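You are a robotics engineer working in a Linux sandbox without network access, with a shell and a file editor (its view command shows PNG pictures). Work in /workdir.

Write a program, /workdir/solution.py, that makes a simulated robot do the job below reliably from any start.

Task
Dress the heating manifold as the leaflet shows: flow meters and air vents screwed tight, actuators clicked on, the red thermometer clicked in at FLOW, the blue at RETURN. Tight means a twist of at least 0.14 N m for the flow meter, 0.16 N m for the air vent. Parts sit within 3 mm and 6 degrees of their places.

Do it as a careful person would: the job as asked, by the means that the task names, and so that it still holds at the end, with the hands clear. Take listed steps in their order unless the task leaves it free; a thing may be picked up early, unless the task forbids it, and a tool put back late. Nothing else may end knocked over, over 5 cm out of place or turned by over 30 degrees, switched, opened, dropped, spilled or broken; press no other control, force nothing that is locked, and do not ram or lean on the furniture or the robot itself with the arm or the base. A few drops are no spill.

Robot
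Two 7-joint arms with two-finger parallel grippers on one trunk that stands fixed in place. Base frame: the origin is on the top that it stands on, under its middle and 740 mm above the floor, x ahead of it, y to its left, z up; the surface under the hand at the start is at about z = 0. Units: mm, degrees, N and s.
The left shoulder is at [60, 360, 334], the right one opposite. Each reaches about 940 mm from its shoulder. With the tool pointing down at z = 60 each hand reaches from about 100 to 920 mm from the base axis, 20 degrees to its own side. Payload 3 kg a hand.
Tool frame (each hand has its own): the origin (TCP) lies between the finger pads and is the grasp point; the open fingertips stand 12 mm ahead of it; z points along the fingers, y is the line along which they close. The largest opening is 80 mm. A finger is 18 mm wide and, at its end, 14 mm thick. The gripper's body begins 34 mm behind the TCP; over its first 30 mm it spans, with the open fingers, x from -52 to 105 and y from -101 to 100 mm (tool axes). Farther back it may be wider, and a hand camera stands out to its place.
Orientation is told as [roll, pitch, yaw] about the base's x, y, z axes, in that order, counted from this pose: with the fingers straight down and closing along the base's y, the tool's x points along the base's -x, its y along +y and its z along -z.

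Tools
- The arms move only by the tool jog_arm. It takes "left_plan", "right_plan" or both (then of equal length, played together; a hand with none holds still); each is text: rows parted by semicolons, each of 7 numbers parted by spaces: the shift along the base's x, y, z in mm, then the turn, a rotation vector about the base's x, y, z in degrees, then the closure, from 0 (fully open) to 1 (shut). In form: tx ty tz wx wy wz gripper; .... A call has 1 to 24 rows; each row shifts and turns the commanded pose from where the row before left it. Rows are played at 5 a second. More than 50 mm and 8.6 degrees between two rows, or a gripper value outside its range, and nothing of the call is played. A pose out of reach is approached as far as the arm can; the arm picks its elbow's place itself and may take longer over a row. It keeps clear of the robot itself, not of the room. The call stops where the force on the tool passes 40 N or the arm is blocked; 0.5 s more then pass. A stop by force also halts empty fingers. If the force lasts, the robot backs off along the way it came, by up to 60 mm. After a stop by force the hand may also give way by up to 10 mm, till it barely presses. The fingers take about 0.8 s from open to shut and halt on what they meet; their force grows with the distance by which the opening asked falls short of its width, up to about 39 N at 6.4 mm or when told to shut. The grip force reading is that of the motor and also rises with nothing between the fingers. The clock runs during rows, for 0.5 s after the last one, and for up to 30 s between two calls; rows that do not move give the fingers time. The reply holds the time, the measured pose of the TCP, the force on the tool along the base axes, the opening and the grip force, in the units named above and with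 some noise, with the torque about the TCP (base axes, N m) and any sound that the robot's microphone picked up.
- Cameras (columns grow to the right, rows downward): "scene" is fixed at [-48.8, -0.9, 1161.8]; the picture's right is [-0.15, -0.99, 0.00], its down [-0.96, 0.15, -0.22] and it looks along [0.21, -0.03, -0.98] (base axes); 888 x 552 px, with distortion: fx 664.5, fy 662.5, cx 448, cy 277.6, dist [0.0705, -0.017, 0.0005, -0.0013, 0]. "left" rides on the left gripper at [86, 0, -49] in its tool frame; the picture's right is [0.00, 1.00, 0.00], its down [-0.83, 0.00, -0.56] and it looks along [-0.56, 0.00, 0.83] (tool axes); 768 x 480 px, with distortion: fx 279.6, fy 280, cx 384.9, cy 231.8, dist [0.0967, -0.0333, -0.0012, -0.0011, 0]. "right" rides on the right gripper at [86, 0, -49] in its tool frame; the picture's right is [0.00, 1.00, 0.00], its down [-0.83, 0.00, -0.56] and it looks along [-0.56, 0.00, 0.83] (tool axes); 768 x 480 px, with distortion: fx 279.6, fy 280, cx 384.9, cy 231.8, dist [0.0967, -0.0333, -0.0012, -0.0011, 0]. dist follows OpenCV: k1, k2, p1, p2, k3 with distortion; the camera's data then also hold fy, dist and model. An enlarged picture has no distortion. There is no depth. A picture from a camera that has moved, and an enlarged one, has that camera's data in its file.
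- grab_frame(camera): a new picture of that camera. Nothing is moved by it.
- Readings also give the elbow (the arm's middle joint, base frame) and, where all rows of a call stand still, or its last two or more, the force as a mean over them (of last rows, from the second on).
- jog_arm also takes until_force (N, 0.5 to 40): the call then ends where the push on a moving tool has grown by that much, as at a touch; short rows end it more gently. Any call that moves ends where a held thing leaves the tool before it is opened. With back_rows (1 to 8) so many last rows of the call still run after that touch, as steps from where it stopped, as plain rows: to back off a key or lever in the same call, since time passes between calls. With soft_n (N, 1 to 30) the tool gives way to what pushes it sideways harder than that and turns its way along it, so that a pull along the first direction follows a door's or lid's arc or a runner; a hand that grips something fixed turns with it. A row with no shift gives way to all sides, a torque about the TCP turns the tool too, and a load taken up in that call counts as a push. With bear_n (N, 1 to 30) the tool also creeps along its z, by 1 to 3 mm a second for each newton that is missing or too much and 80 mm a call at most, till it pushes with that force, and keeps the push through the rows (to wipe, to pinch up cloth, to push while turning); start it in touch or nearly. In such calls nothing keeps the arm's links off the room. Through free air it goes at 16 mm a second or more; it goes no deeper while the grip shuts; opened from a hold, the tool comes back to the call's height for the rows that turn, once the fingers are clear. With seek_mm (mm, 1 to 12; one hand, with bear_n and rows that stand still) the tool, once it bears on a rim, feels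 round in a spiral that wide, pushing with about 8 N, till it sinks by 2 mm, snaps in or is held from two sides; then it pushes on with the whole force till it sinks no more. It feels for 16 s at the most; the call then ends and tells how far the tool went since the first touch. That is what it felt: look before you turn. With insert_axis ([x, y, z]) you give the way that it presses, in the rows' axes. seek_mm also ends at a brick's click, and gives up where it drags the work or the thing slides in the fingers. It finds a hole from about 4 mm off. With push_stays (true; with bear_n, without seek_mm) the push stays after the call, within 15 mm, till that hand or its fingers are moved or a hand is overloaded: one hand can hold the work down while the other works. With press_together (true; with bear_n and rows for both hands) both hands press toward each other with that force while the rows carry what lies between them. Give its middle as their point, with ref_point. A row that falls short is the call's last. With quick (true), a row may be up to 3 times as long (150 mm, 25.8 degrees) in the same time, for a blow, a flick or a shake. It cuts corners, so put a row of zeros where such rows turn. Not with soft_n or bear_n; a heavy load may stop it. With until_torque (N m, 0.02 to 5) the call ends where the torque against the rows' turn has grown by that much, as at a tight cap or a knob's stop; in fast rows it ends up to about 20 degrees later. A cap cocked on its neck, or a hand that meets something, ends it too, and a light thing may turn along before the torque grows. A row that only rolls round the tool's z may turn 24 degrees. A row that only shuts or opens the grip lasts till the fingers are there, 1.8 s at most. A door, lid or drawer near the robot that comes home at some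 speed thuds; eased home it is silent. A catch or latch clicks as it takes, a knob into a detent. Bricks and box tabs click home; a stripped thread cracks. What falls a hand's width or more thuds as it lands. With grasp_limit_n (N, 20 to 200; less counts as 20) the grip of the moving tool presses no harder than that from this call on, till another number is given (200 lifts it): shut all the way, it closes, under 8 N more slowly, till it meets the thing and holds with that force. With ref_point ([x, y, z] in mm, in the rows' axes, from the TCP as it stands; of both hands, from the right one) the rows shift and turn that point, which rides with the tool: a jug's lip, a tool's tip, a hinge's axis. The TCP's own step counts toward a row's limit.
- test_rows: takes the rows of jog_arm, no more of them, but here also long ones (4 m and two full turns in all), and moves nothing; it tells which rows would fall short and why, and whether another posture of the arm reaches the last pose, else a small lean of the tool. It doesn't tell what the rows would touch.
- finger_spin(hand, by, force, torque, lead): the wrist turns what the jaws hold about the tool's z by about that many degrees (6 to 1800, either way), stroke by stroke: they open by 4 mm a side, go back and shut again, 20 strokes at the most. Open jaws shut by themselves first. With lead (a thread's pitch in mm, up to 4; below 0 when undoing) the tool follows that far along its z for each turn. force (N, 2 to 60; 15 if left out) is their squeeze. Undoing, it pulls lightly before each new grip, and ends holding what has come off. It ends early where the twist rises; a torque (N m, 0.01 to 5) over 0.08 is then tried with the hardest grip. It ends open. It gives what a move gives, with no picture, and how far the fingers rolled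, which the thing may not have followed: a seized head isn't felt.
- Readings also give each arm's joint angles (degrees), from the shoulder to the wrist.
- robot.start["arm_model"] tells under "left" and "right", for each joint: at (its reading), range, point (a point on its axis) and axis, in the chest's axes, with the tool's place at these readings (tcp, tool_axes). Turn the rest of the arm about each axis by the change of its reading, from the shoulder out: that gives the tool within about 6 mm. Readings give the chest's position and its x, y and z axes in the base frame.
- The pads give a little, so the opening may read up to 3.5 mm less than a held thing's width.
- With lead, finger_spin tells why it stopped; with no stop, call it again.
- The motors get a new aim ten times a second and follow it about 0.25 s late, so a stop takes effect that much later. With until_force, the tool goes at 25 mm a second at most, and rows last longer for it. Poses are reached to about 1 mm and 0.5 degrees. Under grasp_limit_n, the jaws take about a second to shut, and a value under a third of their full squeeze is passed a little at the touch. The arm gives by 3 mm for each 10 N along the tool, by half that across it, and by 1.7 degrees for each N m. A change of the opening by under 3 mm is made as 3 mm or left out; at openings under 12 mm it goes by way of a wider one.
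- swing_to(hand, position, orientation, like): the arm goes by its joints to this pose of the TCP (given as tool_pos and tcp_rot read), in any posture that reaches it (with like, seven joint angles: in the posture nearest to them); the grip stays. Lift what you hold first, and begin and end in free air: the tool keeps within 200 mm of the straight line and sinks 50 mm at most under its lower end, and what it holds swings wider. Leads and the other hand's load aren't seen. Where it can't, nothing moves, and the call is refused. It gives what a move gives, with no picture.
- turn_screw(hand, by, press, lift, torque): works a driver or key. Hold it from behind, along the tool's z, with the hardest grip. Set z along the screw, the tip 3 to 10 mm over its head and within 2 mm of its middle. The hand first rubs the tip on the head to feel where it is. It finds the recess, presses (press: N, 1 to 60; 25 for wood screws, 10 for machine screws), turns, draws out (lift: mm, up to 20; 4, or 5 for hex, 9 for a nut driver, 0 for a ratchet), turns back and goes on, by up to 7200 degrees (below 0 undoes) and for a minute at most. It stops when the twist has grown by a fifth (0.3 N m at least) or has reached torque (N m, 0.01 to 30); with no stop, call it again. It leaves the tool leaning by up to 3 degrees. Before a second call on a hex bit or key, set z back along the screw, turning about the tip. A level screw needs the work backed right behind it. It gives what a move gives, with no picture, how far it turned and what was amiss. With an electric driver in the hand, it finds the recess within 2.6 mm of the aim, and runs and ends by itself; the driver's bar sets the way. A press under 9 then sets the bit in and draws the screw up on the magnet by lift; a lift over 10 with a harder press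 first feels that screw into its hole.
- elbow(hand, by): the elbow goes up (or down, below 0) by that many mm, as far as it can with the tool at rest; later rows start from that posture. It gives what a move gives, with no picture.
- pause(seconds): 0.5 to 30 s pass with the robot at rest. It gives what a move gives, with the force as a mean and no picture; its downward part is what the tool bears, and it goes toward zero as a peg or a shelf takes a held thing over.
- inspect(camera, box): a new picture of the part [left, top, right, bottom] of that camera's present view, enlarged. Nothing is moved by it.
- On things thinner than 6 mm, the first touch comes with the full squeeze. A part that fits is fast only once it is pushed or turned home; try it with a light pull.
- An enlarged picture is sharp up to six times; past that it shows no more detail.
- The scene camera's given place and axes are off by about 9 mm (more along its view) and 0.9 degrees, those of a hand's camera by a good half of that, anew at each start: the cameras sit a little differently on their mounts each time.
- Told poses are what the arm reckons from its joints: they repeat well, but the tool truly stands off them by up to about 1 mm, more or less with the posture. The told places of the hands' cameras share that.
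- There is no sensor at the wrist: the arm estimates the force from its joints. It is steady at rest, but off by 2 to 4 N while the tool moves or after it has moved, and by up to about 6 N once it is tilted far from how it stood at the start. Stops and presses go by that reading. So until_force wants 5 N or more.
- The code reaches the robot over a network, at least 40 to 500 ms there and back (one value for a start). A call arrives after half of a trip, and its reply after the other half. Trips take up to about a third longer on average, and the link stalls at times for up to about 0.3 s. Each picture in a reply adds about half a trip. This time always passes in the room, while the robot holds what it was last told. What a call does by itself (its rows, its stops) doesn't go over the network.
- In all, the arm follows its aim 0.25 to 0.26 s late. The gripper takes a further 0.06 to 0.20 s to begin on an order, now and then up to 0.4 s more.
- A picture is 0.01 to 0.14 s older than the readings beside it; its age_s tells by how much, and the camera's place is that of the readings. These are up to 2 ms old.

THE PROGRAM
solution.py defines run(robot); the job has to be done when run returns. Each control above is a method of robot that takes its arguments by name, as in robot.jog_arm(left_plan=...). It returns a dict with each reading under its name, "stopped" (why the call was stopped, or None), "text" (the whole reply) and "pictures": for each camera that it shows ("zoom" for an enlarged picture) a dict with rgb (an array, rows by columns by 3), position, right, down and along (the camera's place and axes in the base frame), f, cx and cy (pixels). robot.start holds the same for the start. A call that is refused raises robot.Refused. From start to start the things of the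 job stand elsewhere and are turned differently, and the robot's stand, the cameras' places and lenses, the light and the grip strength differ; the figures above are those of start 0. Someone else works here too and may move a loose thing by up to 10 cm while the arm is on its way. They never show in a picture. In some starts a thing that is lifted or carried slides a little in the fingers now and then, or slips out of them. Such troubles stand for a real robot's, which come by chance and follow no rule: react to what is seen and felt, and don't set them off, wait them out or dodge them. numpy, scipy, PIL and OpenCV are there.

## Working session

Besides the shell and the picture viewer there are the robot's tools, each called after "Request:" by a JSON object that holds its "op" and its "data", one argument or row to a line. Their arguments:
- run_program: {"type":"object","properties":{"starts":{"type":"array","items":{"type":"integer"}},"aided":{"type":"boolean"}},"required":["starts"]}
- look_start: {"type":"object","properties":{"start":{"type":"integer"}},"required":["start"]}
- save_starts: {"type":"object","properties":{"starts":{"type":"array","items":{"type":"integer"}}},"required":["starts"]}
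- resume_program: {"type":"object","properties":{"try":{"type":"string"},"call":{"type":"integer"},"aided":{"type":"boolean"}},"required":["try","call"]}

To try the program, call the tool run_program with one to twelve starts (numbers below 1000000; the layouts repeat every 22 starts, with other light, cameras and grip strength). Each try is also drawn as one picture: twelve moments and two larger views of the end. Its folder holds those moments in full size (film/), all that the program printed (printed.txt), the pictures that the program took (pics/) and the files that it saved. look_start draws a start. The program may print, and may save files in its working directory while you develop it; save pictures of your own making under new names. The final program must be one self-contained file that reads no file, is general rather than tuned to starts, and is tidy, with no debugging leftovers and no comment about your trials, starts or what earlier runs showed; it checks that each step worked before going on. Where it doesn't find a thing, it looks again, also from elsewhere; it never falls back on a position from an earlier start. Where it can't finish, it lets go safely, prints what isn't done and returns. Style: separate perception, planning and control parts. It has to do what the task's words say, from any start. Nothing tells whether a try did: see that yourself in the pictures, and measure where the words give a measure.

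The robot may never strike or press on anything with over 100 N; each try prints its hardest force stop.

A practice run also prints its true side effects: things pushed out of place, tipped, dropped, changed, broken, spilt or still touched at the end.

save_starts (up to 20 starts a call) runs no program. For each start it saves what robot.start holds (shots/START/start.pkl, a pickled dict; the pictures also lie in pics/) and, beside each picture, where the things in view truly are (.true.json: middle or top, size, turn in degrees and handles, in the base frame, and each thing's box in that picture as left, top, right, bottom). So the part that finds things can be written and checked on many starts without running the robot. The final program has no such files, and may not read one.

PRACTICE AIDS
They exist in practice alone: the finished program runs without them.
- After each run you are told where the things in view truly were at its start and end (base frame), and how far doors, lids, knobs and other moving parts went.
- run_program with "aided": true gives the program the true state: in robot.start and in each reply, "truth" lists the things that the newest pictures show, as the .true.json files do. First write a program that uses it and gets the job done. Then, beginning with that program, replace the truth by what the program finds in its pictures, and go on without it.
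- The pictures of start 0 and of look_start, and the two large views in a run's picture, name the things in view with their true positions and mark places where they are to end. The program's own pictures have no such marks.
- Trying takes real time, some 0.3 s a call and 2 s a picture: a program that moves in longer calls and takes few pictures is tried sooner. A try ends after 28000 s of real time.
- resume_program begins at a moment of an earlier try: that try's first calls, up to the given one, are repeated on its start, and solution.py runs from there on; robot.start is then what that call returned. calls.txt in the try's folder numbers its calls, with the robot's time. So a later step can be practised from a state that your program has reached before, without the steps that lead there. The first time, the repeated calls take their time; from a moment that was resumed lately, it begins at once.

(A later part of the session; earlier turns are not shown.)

```bash
cd /workdir && cat src/60_arm.py src/70_crew.py
```

```text
# ======================================================================================
# Control
# ======================================================================================

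STILL = np.zeros(6)


class Trouble(Exception):
    """A step did not go as planned."""


class OutOfReach(Trouble):
    """An arm cannot get to where it was sent."""


@dataclass
class Load:
    """What a gripper holds: the part, its pose in the tool's frame and its width between the fingers."""

    part: Part
    held: Pose
    width: float


class Link:
    """Passes calls to the robot, and keeps its newest readings and what it has heard."""

    def __init__(self, robot):
        self.robot = robot
        self.readings, self.heard = dict(robot.start), ""

    def __call__(self, name, **arguments):
        try:
            reply = getattr(self.robot, name)(**arguments)
        except self.robot.Refused as refusal:
            raise Trouble(f"{name} was refused: {refusal}") from None
        if "time" in reply:
            self.readings = reply
            self.heard += "".join(line for line in reply["text"].splitlines() if line.startswith("heard"))
        return reply


class Arm:
    """One arm with its gripper and its camera. Its aim is the pose that it was last told to hold."""

    def __init__(self, link, side):
        self.link, self.side, self.camera = link, side, Camera()
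        start = link.robot.start
        chest = Pose(start["chest position"], np.transpose(start["chest axes"]))
        self.chain = Chain(start["arm_model"][side], chest)
        self.aim, self.opening = self.pose, self.width
        self.load, self.manifold = None, None

    def _read(self, name):
        return np.array(self.link.readings[f"{self.side}_{name}"], float)

    @property
    def pose(self):
        R = Rotation.from_euler("xyz", self._read("tcp_rot"), degrees=True).as_matrix()
        return Pose(self._read("tool_pos"), R @ TOOL_DOWN)

    @property
    def joints(self):
        return self._read("joint angles")

    @property
    def width(self):
        return float(self._read("grip_width"))

    @property
    def twist(self):
        """The torque with which the tool turns a screw in."""
        return float(-self._read("torque") @ self.aim.axis)

    def _plan(self, rows):
        closure = np.clip(1 - self.opening / 80, 0, 1)
        return {f"{self.side}_plan": ";".join(" ".join(f"{value:.3f}" for value in (*row, closure)) for row in rows)}

    def jog(self, rows, **options):
        reply = self.link("jog_arm", **self._plan(rows), **options)
        for row in rows:
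            self.aim = Pose(self.aim.p + row[:3], turn(row[3:]) @ self.aim.R)
        if reply["stopped"] or "bear_n" in options or not self.pose.is_near(self.aim, 4, 3):
            self.aim = self.pose
        self._check_load()
        return reply

    def line(self, target, step=30.0, **options):
        """Moves straight toward a pose."""
        offset = self.aim.offset_to(target)
        count = int(max(np.linalg.norm(offset[:3]) / step, np.linalg.norm(offset[3:]) / 8)) + 1
        return self.jog([offset / count] * min(count, 23) + [STILL], **options)

    def settle(self, target):
        """Moves straight through free air to a pose, as exactly as the arm can."""
        self.line(target)
        if not self.pose.is_near(target, 1.3, 1):
            self.aim = self.pose
            self.line(target)
        if not self.pose.is_near(target, 2, 1.5):
            raise OutOfReach(f"the {self.side} arm does not get to its place")

    def roll(self, angle):
        """Turns the tool about its own axis, the way that tightens a screw if the angle is positive."""
        count = int(abs(angle) / 15) + 1
        self.jog([np.r_[0, 0, 0, self.aim.axis * angle / count]] * count + [STILL])

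    def wrench(self, angle):
        """Rolls the way that tightens a screw, and creeps to a halt so that the twist stays on."""
        self.jog([np.r_[0, 0, 0, self.aim.axis * step] for step in [(angle - 6) / 3] * 3 + [1.0] * 6])

    def make_room_to_roll(self, wanted, angles=(0.0,)):
        """Rolls by one of some angles, or as nearly as leaves the wrist room; returns how far it can then roll either way."""
        room = []
        for way, to_limit in ((-1, self.chain.high[6] - self.joints[6]), (1, self.joints[6] - self.chain.low[6])):
            text = self.link("test_rows", **self._plan([np.r_[0, 0, 0, self.aim.axis * way * 8]] * 24))["text"]
            short = re.search(r"fall short: row (\d+)", text)
            room.append(min(to_limit, 8 * (int(short[1]) - 1.5) if short else 192))
        half = min(wanted, sum(room) / 2)
        allowed = np.clip(angles, half - room[0], room[1] - half)
        self.roll(allowed[np.argmin(np.abs(allowed - angles) + np.abs(allowed) / 20)])
        return half

    def push(self, force, rows=8, **options):
        """Bears straight down with a force."""
        self.jog([STILL] * rows, bear_n=force, insert_axis=[0, 0, -1], **options)

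    def spin(self, angle, **options):
        """Turns a screw by strokes, as far as the wrist has room; tells whether something put a stop to it."""
        reply = self.link("finger_spin", hand=self.side, by=round(angle), **options)
        self.aim, self.opening = self.pose, self.width
        if "no room to roll" in reply["text"]:
            self.open(self.width + 10)
            raise OutOfReach(f"the {self.side} wrist has no room to roll")
        return "stopped: " in reply["text"]

    def swing(self, q, halvings=3):
        """Goes to a posture by the joints. A swing that is refused is made in halves, and a short one by rows."""
        target = self.chain.forward(q)
        rpy = Rotation.from_matrix(target.R @ TOOL_DOWN.T).as_euler("xyz", degrees=True)
        try:
            reply = self.link("swing_to", hand=self.side, position=target.p.round(2).tolist(),
                              orientation=rpy.round(3).tolist(), like=np.round(q, 1).tolist())
            self.aim = target if self.pose.is_near(target, 4, 3) and not reply["stopped"] else self.pose
        except Trouble:
            if halvings and np.abs(q - self.joints).max() > 12:
                self.swing((self.joints + q) / 2, halvings - 1)
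                self.swing(q, halvings - 1)
            elif self.pose.is_near(target, 150, 30):
                self.line(target)
        self._check_load()
        if not self.pose.is_near(target, 10, 5):
            raise OutOfReach(f"the {self.side} arm stopped on its way")

    def _check_load(self):
        if self.load and self.width < self.load.width / 2:
            name, self.load = self.load.part.kind.name, None
            raise Trouble(f"the {name} slipped out of the fingers")

    def grip(self, force=200):
        self.opening = 0.0
        self.jog([STILL] * 2, grasp_limit_n=force)

    def open(self, width):
        self.load, self.opening = None, width
        self.jog([STILL] * 2)

    def set_down(self):
        """Lowers the load onto whatever is below it, and lets go."""
        high = self.aim
        self.line(high.shifted(-high.p[2] * UP), until_force=8)
        self.open(min(80.0, self.width + 12))
        self.line(high)

    def _view(self, picture, screens):
        return View(picture, self.camera, [solid.moved(self.pose) for solid in fingers(self.width)] + screens)

    def picture(self, screens):
        return self._view(self.link("grab_frame", camera=self.side)["pictures"][self.side], screens)

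    def close_up(self, point, radius, screens):
        """An enlarged picture of a ball round a point."""
        lens = self._view(self.link.robot.start["pictures"][self.side], [])
        local = (self.pose * HAND_CAMERA * self.camera.error).local(point)
        half = np.minimum(lens.focal[0] * radius / max(local[2], 20) * np.array([1.6, 1]), lens.size / 2)
        middle = np.clip(lens.image(local), half, lens.size - half)
        box = np.round(np.r_[middle - half, middle + half]).astype(int).tolist()
        return self._view(self.link("inspect", camera=self.side, box=box)["pictures"]["zoom"], screens)


class Crew:
    """The two arms in their world: moving through free air and looking about."""

    SURVEY = {"left": ((235, 330, 18), (-30, 330, 3), (-50, 120, 3), (170, 110, 3)),
              "right": ((235, -480, 18), (-20, -480, 3), (-50, -230, 3), (200, -240, 12))}

    def __init__(self, robot):
        self.link = Link(robot)
        self.arms = {side: Arm(self.link, side) for side in HANDS}
        self.world = World({side: arm.chain for side, arm in self.arms.items()})
        self.doubted, self.swings = [], itertools.cycle((45, -45, 0))

    def note_postures(self):
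        self.world.joints = {side: arm.joints for side, arm in self.arms.items()}

    def body(self, arm):
        hand = hand_points(round(arm.width))
        return np.vstack([hand, load_points(arm.load.part.kind, arm.load.held)]) if arm.load else hand

    def travel(self, arm, goal):
        """Goes to a posture through free air. Where the way is blocked, it turns back and takes another."""
        shunned = []
        while len(shunned) < 3:
            self.note_postures()
            stops = Router(self.world, arm.side, self.body(arm), shunned).route(arm.joints, goal)
            if stops is None:
                break
            try:
                for q in stops:
                    behind = arm.joints
                    arm.swing(q)
                return
            except OutOfReach:
                blocked = arm.joints
            if np.abs(blocked - behind).max() > 3:
                with suppress(OutOfReach):
                    arm.swing(behind)
            if np.abs(blocked - goal).max() < 12:
                break
            shunned.append(blocked + 15 * unit(q - blocked))
        raise OutOfReach(f"the {arm.side} arm finds no free way")

    def park(self, arm):
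        goal = self.world.parked(arm.side)
        if np.abs(arm.joints - goal).max() > 8:
            self.travel(arm, goal)

    def screens(self, arm):
        """What may hide things from a hand camera, besides the parts."""
        self.note_postures()
        return self.world.furniture() + self.world.arm_solids(other(arm.side), 18)

    def face(self, arm, target, distance, heading, lean):
        """Brings a hand camera to look at a point; tells whether it got there."""
        self.note_postures()
        options = vantages(self.world, arm.side, target, distance, heading, lean, self.body(arm))
        for q in itertools.islice(options, 3):
            try:
                self.travel(arm, q)
            except Trouble:
                continue
            arm.jog([STILL])
            return True
        return False

    def take_turn(self, arm):
        """Gives the table to one arm."""
        self.park(self.arms[other(arm.side)])

    def _sweep(self, arm, heading=0):
        """Wide pictures of this arm's half of the table."""
        self.take_turn(arm)
        return [arm.picture(self.screens(arm)) for x, y, lean in self.SURVEY[arm.side]
                if self.face(arm, self.world.manifold.pose([x, y, 0]), 330, heading, lean)]

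    def _circle(self, arm, offset=0):
        """Wide and enlarged pictures of the manifold from three sides."""
        wide, close = [], []
        middle, way = self.world.manifold.pose(Manifold.MIDDLE), 1 if arm.side == "right" else -1
        for heading, radius in ((0, 125), (90, 160), (170, 125)):
            if self.face(arm, middle, 250, way * (heading + offset), 24):
                wide.append(arm.picture(self.screens(arm)))
                close.append(arm.close_up(middle, radius, self.screens(arm)))
        return wide, close

    def _spot_manifold(self):
        """Finds the manifold roughly: in the scene camera, with the arms out of the way if need be, else by hand."""
        scene = View(self.link.robot.start["pictures"]["scene"], Camera())
        learn_table(scene.camera, [scene])
        if manifold := find_manifold([scene]):
            return manifold
        for arm in self.arms.values():
            self.park(arm)
        if manifold := find_manifold([View(self.link("grab_frame", camera="scene")["pictures"]["scene"], scene.camera)]):
            return manifold
        for arm in self.arms.values():
            self.take_turn(arm)
            if self.face(arm, np.array([350.0, 0, 0]), 450, 0, 20):
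                view = arm.picture(self.screens(arm))
                learn_table(arm.camera, [view])
                if manifold := find_manifold([view]):
                    return manifold
        raise Trouble("the manifold is nowhere to be seen")

    def _calibrate(self, arm, wide, close, rough):
        """Calibrates a hand camera; while the result does not match the pictures, more are added from other sides."""
        arm.manifold = calibrate(arm.camera, wide + close, rough)
        for offset in (35, -35):
            if outline_match(close, arm.manifold) >= 0.7:
                break
            self.take_turn(arm)
            for views, more in zip((wide, close), self._circle(arm, offset)):
                views += more
            arm.manifold = calibrate(arm.camera, wide + close, arm.manifold)

    def survey(self):
        """Finds the manifold, the leaflet and the parts, and calibrates both hand cameras on the manifold."""
        world, wide, close = self.world, {}, {}
        world.manifold = self._spot_manifold()
        for side, arm in self.arms.items():
            sweep, (circle, close[side]) = self._sweep(arm), self._circle(arm)
            wide[side] = sweep + circle
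            learn_table(arm.camera, wide[side])
        rough = find_manifold(sum(wide.values(), [])) or world.manifold
        for side, arm in self.arms.items():
            self._calibrate(arm, wide[side], close[side], rough)
        left, right = (arm.manifold.pose for arm in self.arms.values())
        world.manifold = Manifold(flat_pose(*(left.p + right.p)[:2] / 2, heading_of(left.R[:, 0] + right.R[:, 0])))
        world.leaflet = find_leaflet(sum(wide.values(), []), world.manifold)
        world.surveyed = True
        self._recount([view.behind(world.furniture()) for side in HANDS for view in wide[side] + close[side]])

    def _recount(self, views, middle=None, reach=(385, 730)):
        """Forgets the loose parts that the pictures show to be gone, and notes those that were missing."""
        world = self.world
        middle = world.manifold.pose([75, 52, 0]) if middle is None else middle
        world.parts = [part for part in world.parts if part.seated or not is_gone(views, part.kind, part.pose)]
        for _, kind, pose in find_parts(views, world.manifold, world.missing(), middle, reach, world.things()):
            doubts = sum(part.kind is kind and np.linalg.norm(part.middle - kind.middle(pose)) < 8
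                         for part in self.doubted)
            if kind in world.missing() and doubts < 2:
                world.parts.append(Part(kind, pose))

    def doubt(self, part):
        """A close look did not show a part where it was thought to be."""
        self.world.parts.remove(part)
        self.doubted.append(Part(part.kind, part.pose))

    def search_near(self, arm, point):
        """Looks from two sides at the table round a point."""
        point = np.r_[point[:2], 0]
        self.take_turn(arm)
        heading = heading_of(point - arm.chain.shoulder)
        views = [arm.picture(self.screens(arm)) for swing in (-45, 45) if self.face(arm, point, 260, heading + swing, 12)]
        self._recount(views, point, (170, 170))

    def search_everywhere(self):
        """Looks over the whole table, from other sides each time."""
        swing = next(self.swings)
        self._recount([view for arm in self.arms.values()
                       for view in self._sweep(arm, swing) + self._circle(arm, swing)[0]])
```

```bash
cd /workdir && cat src/75_handling.py src/80_job.py
```

```text
class Handling:
    """One move of one part, each step of it checked by sight or by feel."""

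    PITCH = 1.5
    # Screwed parts: the grip on their widest brass, its squeeze, and the twist in N m from which they are tight.
    TIGHTENING = {METER: (Grip(24, 25), 40, 0.14), VENT: (Grip(32, 37), 31, 0.16)}

    def __init__(self, crew, move):
        self.crew, self.world, self.move = crew, crew.world, move
        self.arm, self.part, self.kind = crew.arms[move.side], move.part, move.part.kind
        self.stop, self.pick = move.pick, move.pick.tool

    def run(self):
        move, part = self.move, self.part
        if isinstance(move.grip, Hook):
            return self._drag()
        self._grasp()
        if part.perched and self._holds_fast():
            if move.seat and not part.jammed:
                return self._finish(move.seat, self._as_seen(move.seat.pose))
            self._unscrew()
        self._rise()
        self._approach(move.put)
        return self._fit(move.seat) if move.seat else self._put_down(move.goal)

    def recover(self):
        """After trouble: frees the hand, puts back what it holds and looks for what has moved or fallen."""
        arm, seat, place = self.arm, self.move.seat, self.arm.pose.p
        if arm.opening == 0 and not arm.load:
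            arm.open(self.stop.opening)
        if np.linalg.norm((place - self.stop.tool.p)[:2]) < 90 and place[2] < self.stop.hover.p[2] - 3:
            self._rise()
        if arm.load:
            self._approach(self.move.pick)
            self._lower(self.pick, 10)
            self._let_go(self.part.pose)
            place = self.pick.p
        elif seat and self.part not in self.world.parts and np.linalg.norm((place - seat.pose.p)[:2]) < 50:
            self._approach(self.move.put)
            self._see_on_seat(seat, self._as_seen(seat.pose), fastened=False)
        if not self.part.seated:
            self.crew.search_near(arm, place)

    def _close_up(self, shape, pose, screens=()):
        radius = np.hypot(shape.radius, shape.height / 2) + 12
        around = [solid for part in self.world.parts if np.linalg.norm((part.pose.p - pose.p)[:2]) > 8
                  for solid in part.solids]
        return self.arm.close_up(pose.at(shape.height / 2), radius, [*self.crew.screens(self.arm), *around, *screens])

    def _as_seen(self, pose):
        """A pose on the manifold as this arm and its camera have it."""
        return self.arm.manifold.pose * self.world.manifold.pose.inverse() * pose

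    def _approach(self, stop):
        self.stop = stop
        self.crew.travel(self.arm, stop.joints)
        self.arm.settle(stop.hover)

    def _rise(self):
        """Goes straight up. A load that does not follow a moderate pull is let go."""
        arm = self.arm
        above = Pose([*arm.aim.p[:2], self.stop.hover.p[2]], arm.aim.R)
        if not arm.load:
            arm.line(above)
        elif arm.line(above, until_force=22)["stopped"]:
            arm.open(self.stop.opening)
            arm.line(above)
            raise Trouble(f"the {self.kind.name} does not come up")

    def _lower(self, target, force):
        """Goes down to a pose, unless something is in the way; returns how far short of it the tool stays."""
        reply = self.arm.line(target, until_force=force)
        if "out of reach" in reply["text"] and not reply["stopped"] and not self.arm.pose.is_near(target, 2.5, 2):
            raise OutOfReach(f"the {self.arm.side} arm does not get down to its place")
        return self.arm.pose.p[2] - target.p[2]

    def _see_part(self):
        """Measures where the part rests under the hand; tells whether it is there."""
        part, world, view = self.part, self.world, self._close_up(self.kind, self.part.pose)
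        if part.perched:
            pose, score = locate_fitted(view, self.kind, part.pose)
        else:
            pose, score = locate_resting([view], self.kind, part.pose, world.manifold)
            if score < SURE:
                for rival, _, lie in find_parts([view], world.manifold, [self.kind], part.middle, (24, 24),
                                                world.things([part]))[:1]:
                    if rival > score + 0.1:
                        pose, score = locate_resting([view], self.kind, lie, world.manifold)
        if score > LIKELY:
            part.pose = pose
        return score > LIKELY

    def _reach_for_part(self):
        """Brings the open hand over the part, and aims it anew by what it sees there."""
        arm, part, stop = self.arm, self.part, self.move.pick
        arm.link.heard = ""
        self.crew.take_turn(arm)
        arm.open(stop.opening)
        self._approach(stop)
        planned = Part(self.kind, part.pose)
        if not self._see_part():
            self.crew.doubt(part)
            raise Trouble(f"the {self.kind.name} is not where it was expected")
        if angle_between(planned.pose.axis, part.pose.axis) > 20 or np.linalg.norm(part.middle - planned.middle) > 10:
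            raise Trouble(f"the {self.kind.name} lies otherwise than expected")
        swing = np.eye(3) if abs(part.pose.axis[2]) > 0.95 else turn_onto(planned.pose.axis, part.pose.axis)
        self.pick = stop.tool.turned(swing, planned.middle).shifted(part.middle - planned.middle)
        arm.settle(self.pick.shifted((stop.rise - 8) * UP))

    def _drag(self):
        """Sinks a fingertip into the part as far as it goes, eases off and draws the part along."""
        arm, part = self.arm, self.part
        shift = self.move.goal.p - part.pose.p
        self._reach_for_part()
        if self._lower(self.pick.shifted(-2 * UP), 8) > 5:
            raise Trouble(f"the finger does not get into the {self.kind.name}")
        arm.line(arm.pose.shifted(1.5 * UP))
        start, part.pose, self.stop = part.middle, part.pose.shifted(shift), self.move.put
        arm.line(arm.aim.shifted(shift), until_force=20)
        self._rise()
        self._look_after()
        if any(np.linalg.norm(left.middle - start) < np.linalg.norm(shift) / 2 for left in self.world.loose(self.kind)):
            raise Trouble(f"the {self.kind.name} did not follow the finger")

    def _look_after(self):
        """Looks for the part where it has just been left."""
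        if not self._see_part():
            self.world.parts.remove(self.part)
            self.crew.search_near(self.arm, self.part.middle)

    def _grasp(self):
        arm, part, grip = self.arm, self.part, self.move.grip
        self._reach_for_part()
        if self._lower(self.pick, 14) > 2.5:
            raise Trouble(f"the fingers met something on their way to the {self.kind.name}")
        arm.grip()
        self.world.parts.remove(part)
        if not grip.width - 5 < arm.width < grip.straddle + 3:
            raise Trouble(f"the fingers did not close on the {self.kind.name}")
        arm.load = Load(part, self.move.held, arm.width)

    def _holds_fast(self):
        """Tries with a light pull whether the load has caught on its thread or in its catch."""
        return self.kind not in (COLLAR, RING) and self._lower(self.arm.aim.shifted(10 * UP), 10) < -4

    def _unscrew(self):
        arm, load = self.arm, self.arm.load
        if self.kind in SCREWED:
            arm.open(self.stop.opening)
            arm.make_room_to_roll(90)
            for _ in range(3):
                if arm.spin(-1800, force=40, lead=-self.PITCH):
                    break
            arm.grip()
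            arm.load, self.part.jammed = load, False

    def _see_load(self):
        """Measures how the part sits in the fingers."""
        arm, tool = self.arm, self.arm.pose
        expected = tool * arm.load.held
        pose, score = locate_held(self._close_up(self.kind, expected), self.kind, expected, tool)
        if score < LIKELY:
            raise Trouble(f"the {self.kind.name} does not sit in the fingers as it should")
        arm.load.held = tool.inverse() * pose

    def _tool_for(self, goal, share=1.0):
        """The pose of the tool that has the load at a goal and takes out a share of its lean; None if it has no room."""
        tool = self.stop.tool
        pose = tool * self.arm.load.held
        righting = turn(share * turn_vector(turn_onto(pose.axis, goal.axis)))
        tool = tool.turned(righting, pose.p).shifted(goal.p - pose.p)
        hand = tool(hand_points(round(self.arm.width + 4)))
        return tool if min(hand[:, 2].min(), Obstacles(self.world.things()).gap(hand)) > -2 else None

    def _let_go(self, pose):
        self.part.pose = pose
        self.world.parts.append(self.part)
        self.arm.open(self.stop.opening)
        self._rise()

    def _put_down(self, goal):
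        tool, release = self.stop.tool, self.move.grip.release
        if not release:
            self._see_load()
            tool = self._tool_for(goal) or self._tool_for(goal, 0.5) or self._tool_for(goal, 0) or tool
        self.arm.settle(tool.shifted(25 * UP))
        if self._lower(tool.shifted(-0.5 * UP), 12) > 15:
            raise Trouble(f"something is in the way of putting the {self.kind.name} down")
        spot = self.world.manifold.ground(self.kind.middle(goal))
        self.part.perched = False
        self._let_go(self.kind.resting(spot, heading_of(goal.axis), self.kind.settled(release)))
        self._look_after()

    def _see_seat(self, seat):
        """The seat's pose as the camera sees it past the load."""
        arm, base = self.arm, self._as_seen(seat.base)
        view = self._close_up(seat.guide, base, [solid.moved(arm.pose * arm.load.held) for solid in self.kind.solids])
        return self._as_seen(seat.pose).shifted(locate_guide(view, seat.guide, base))

    def _height_over(self, pose):
        return (self.arm.pose * self.arm.load.held).p[2] - pose.p[2]

    def _insert(self, seat, pose):
        """Brings the part over or into its guide; tells whether it passed the rim."""
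        arm, tool = self.arm, self._tool_for(pose.shifted(seat.drop * UP))
        if tool is None:
            raise Trouble(f"the {self.kind.name} has slid too far in the fingers")
        above = tool.shifted((seat.mouth - seat.drop + 6) * UP)
        if self._lower(above, 16) > 5:
            return False
        arm.settle(above)
        if seat.drop:
            return self._lower(tool, 16) < 3
        arm.push(8, 14)
        if self._height_over(pose) > seat.mouth - 2.5:
            arm.push(10, seek_mm=4)
        return self._height_over(pose) < seat.mouth - 2.5

    def _click(self):
        """Presses the part home; tells whether it snapped in."""
        for force in (16, 24, 30, 30):
            if "snap" not in self.arm.link.heard:
                self.arm.push(force, soft_n=4)
        return "snap" in self.arm.link.heard

    def _embrace(self, grip, foot):
        """Puts the open fingers squarely round a part that stands on its thread."""
        arm = self.arm
        arm.open(grip.width + 10)
        tool = Pose(foot + grip.height * UP, turn_onto(arm.aim.axis, -UP) @ arm.aim.R)
        arm.settle(tool.shifted(max(0.0, arm.aim.p[2] - tool.p[2]) * UP))
        self._lower(tool, 10)

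    def _run_down(self, pose, height):
        """Spins the part down its thread from a height, until the twist rises."""
        arm = self.arm
        self._embrace(self.move.grip, pose.at(height))
        arm.make_room_to_roll(90)
        if height > 1:
            arm.spin(360 * (height - 0.7) / self.PITCH, force=15, lead=self.PITCH)
        for _ in range(4):
            if arm.spin(480, force=15, lead=self.PITCH, torque=0.25):
                break

    def _tighten(self, pose):
        """Goes on by short strokes, with the fingers across the bar, until the twist that they leave standing
        is that of a tight part; tells whether it came to that. The twist is read against that of the open hand."""
        arm, (grip, squeeze, tight), twists = self.arm, self.TIGHTENING[self.kind], []
        across = angle_about(-UP, arm.aim.R[:, 1], pose.R[:, 0]) % 180
        half = arm.make_room_to_roll(25, np.array([across - 180, across]))
        self._embrace(grip, pose.p)
        while len(twists) < 16:
            arm.roll(-2 * half if twists else -half)
            arm.grip(squeeze)
            arm.wrench(2 * half)
            held = arm.twist
            arm.open(grip.width + 10)
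            twists.append(held - arm.twist)
            if len(twists) >= 3 and np.mean(twists[-3:]) >= tight and min(twists[-2:]) > tight / 2:
                return True
        return False

    def _see_on_seat(self, seat, pose, fastened):
        """Notes whether the part is on its seat, and whether it is home there."""
        part = self.part
        seen, score = locate_fitted(self._close_up(self.kind, pose), self.kind, pose)
        self.world.parts = [known for known in self.world.parts if known is not part]
        if score > LIKELY:
            home = seen.p[2] - pose.p[2] < (1.2 if self.kind in SCREWED else 2)
            part.seated = home and (fastened or self.kind in (COLLAR, RING))
            part.pose, part.perched = seat.pose if part.seated else seen, not part.seated
            self.world.parts.append(part)

    def _fit(self, seat):
        for _ in range(3):
            self._see_load()
            pose = self._see_seat(seat)
            self.arm.link.heard = ""
            if self._insert(seat, pose) and (self.kind not in CLICKED or self._click()) or self._holds_fast():
                return self._finish(seat, pose)
            self._rise()
        raise Trouble(f"the {seat.name} does not go on")

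    def _finish(self, seat, pose):
        """Screws or presses home a part that has caught, lets go of it and looks whether it is in its place."""
        part = self.part
        if self.kind in SCREWED:
            for height in (np.clip(self._height_over(pose), 0, seat.mouth - 4), 0):
                self._run_down(pose, height)
                if self._tighten(pose):
                    break
            else:
                print(f"The fingers slip on the {seat.name} before it is felt to be tight.")
        elif self.kind in CLICKED:
            self._click()
        self._let_go(seat.pose)
        self._see_on_seat(seat, pose, fastened=True)
        if not part.seated:
            part.jammed = self.kind in SCREWED
            raise Trouble(f"the {seat.name} is not seen home on its place")
# ======================================================================================
# The job
# ======================================================================================


class Job:
    """Fills the seats one after the other."""

    MOVES_PER_SEAT = 20

    def __init__(self, robot):
        self.crew = Crew(robot)
        self.world, self.agenda, self.failed = self.crew.world, None, []

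    def _carry_out(self, move):
        """Makes a move; a pose of the tool at which things go wrong again is avoided from then on."""
        handling = Handling(self.crew, move)
        try:
            handling.run()
        except Trouble as trouble:
            print(f"Trying again: {trouble}.")
            tool = handling.stop.tool
            repeats = sum(np.linalg.norm(tool.p - place) < 15 for place in self.failed)
            if isinstance(trouble, OutOfReach) or repeats > 1:
                self.world.barred[move.side].append((tool, 12 * max(repeats, 1)))
            self.failed.append(tool.p)
            self._recover(handling)
            if handling.kind in self.world.missing():
                self.crew.search_everywhere()
        if move.part.seated:
            move.seat.part = move.part

    @staticmethod
    def _recover(handling):
        for _ in range(2):
            try:
                return handling.recover()
            except Trouble as trouble:
                print(f"Trying again: {trouble}.")
        return handling.recover()

    def _fill(self, seat):
        searches = 0
        for _ in range(self.MOVES_PER_SEAT):
            if move := self.agenda.next_move():
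                self._carry_out(move)
                if seat.part:
                    return
            elif searches < 3:
                searches += 1
                self.crew.search_everywhere()
            else:
                raise Trouble(f"there is no {seat.kind.name} that the arms can get at")
        raise Trouble(f"the {seat.name} could not be fitted")

    def work(self):
        self.crew.survey()
        self.agenda = Agenda(self.world)
        while self.agenda.todo:
            self._fill(self.agenda.todo[0])

    def let_go(self):
        for arm in self.crew.arms.values():
            if arm.load:
                arm.set_down()

    def withdraw(self):
        for arm in self.crew.arms.values():
            self.crew.park(arm)

    def report(self):
        left = [seat.name for seat in self.agenda.todo] if self.agenda else ["everything"]
        print(f"Not done: {', '.join(left)}." if left else "The manifold is dressed.")


def run(robot):
    job = Job(robot)
    for step in (job.work, job.let_go, job.withdraw):
        try:
            step()
        except Trouble as trouble:
            print(f"Giving up: {trouble}.")
    job.report()
```

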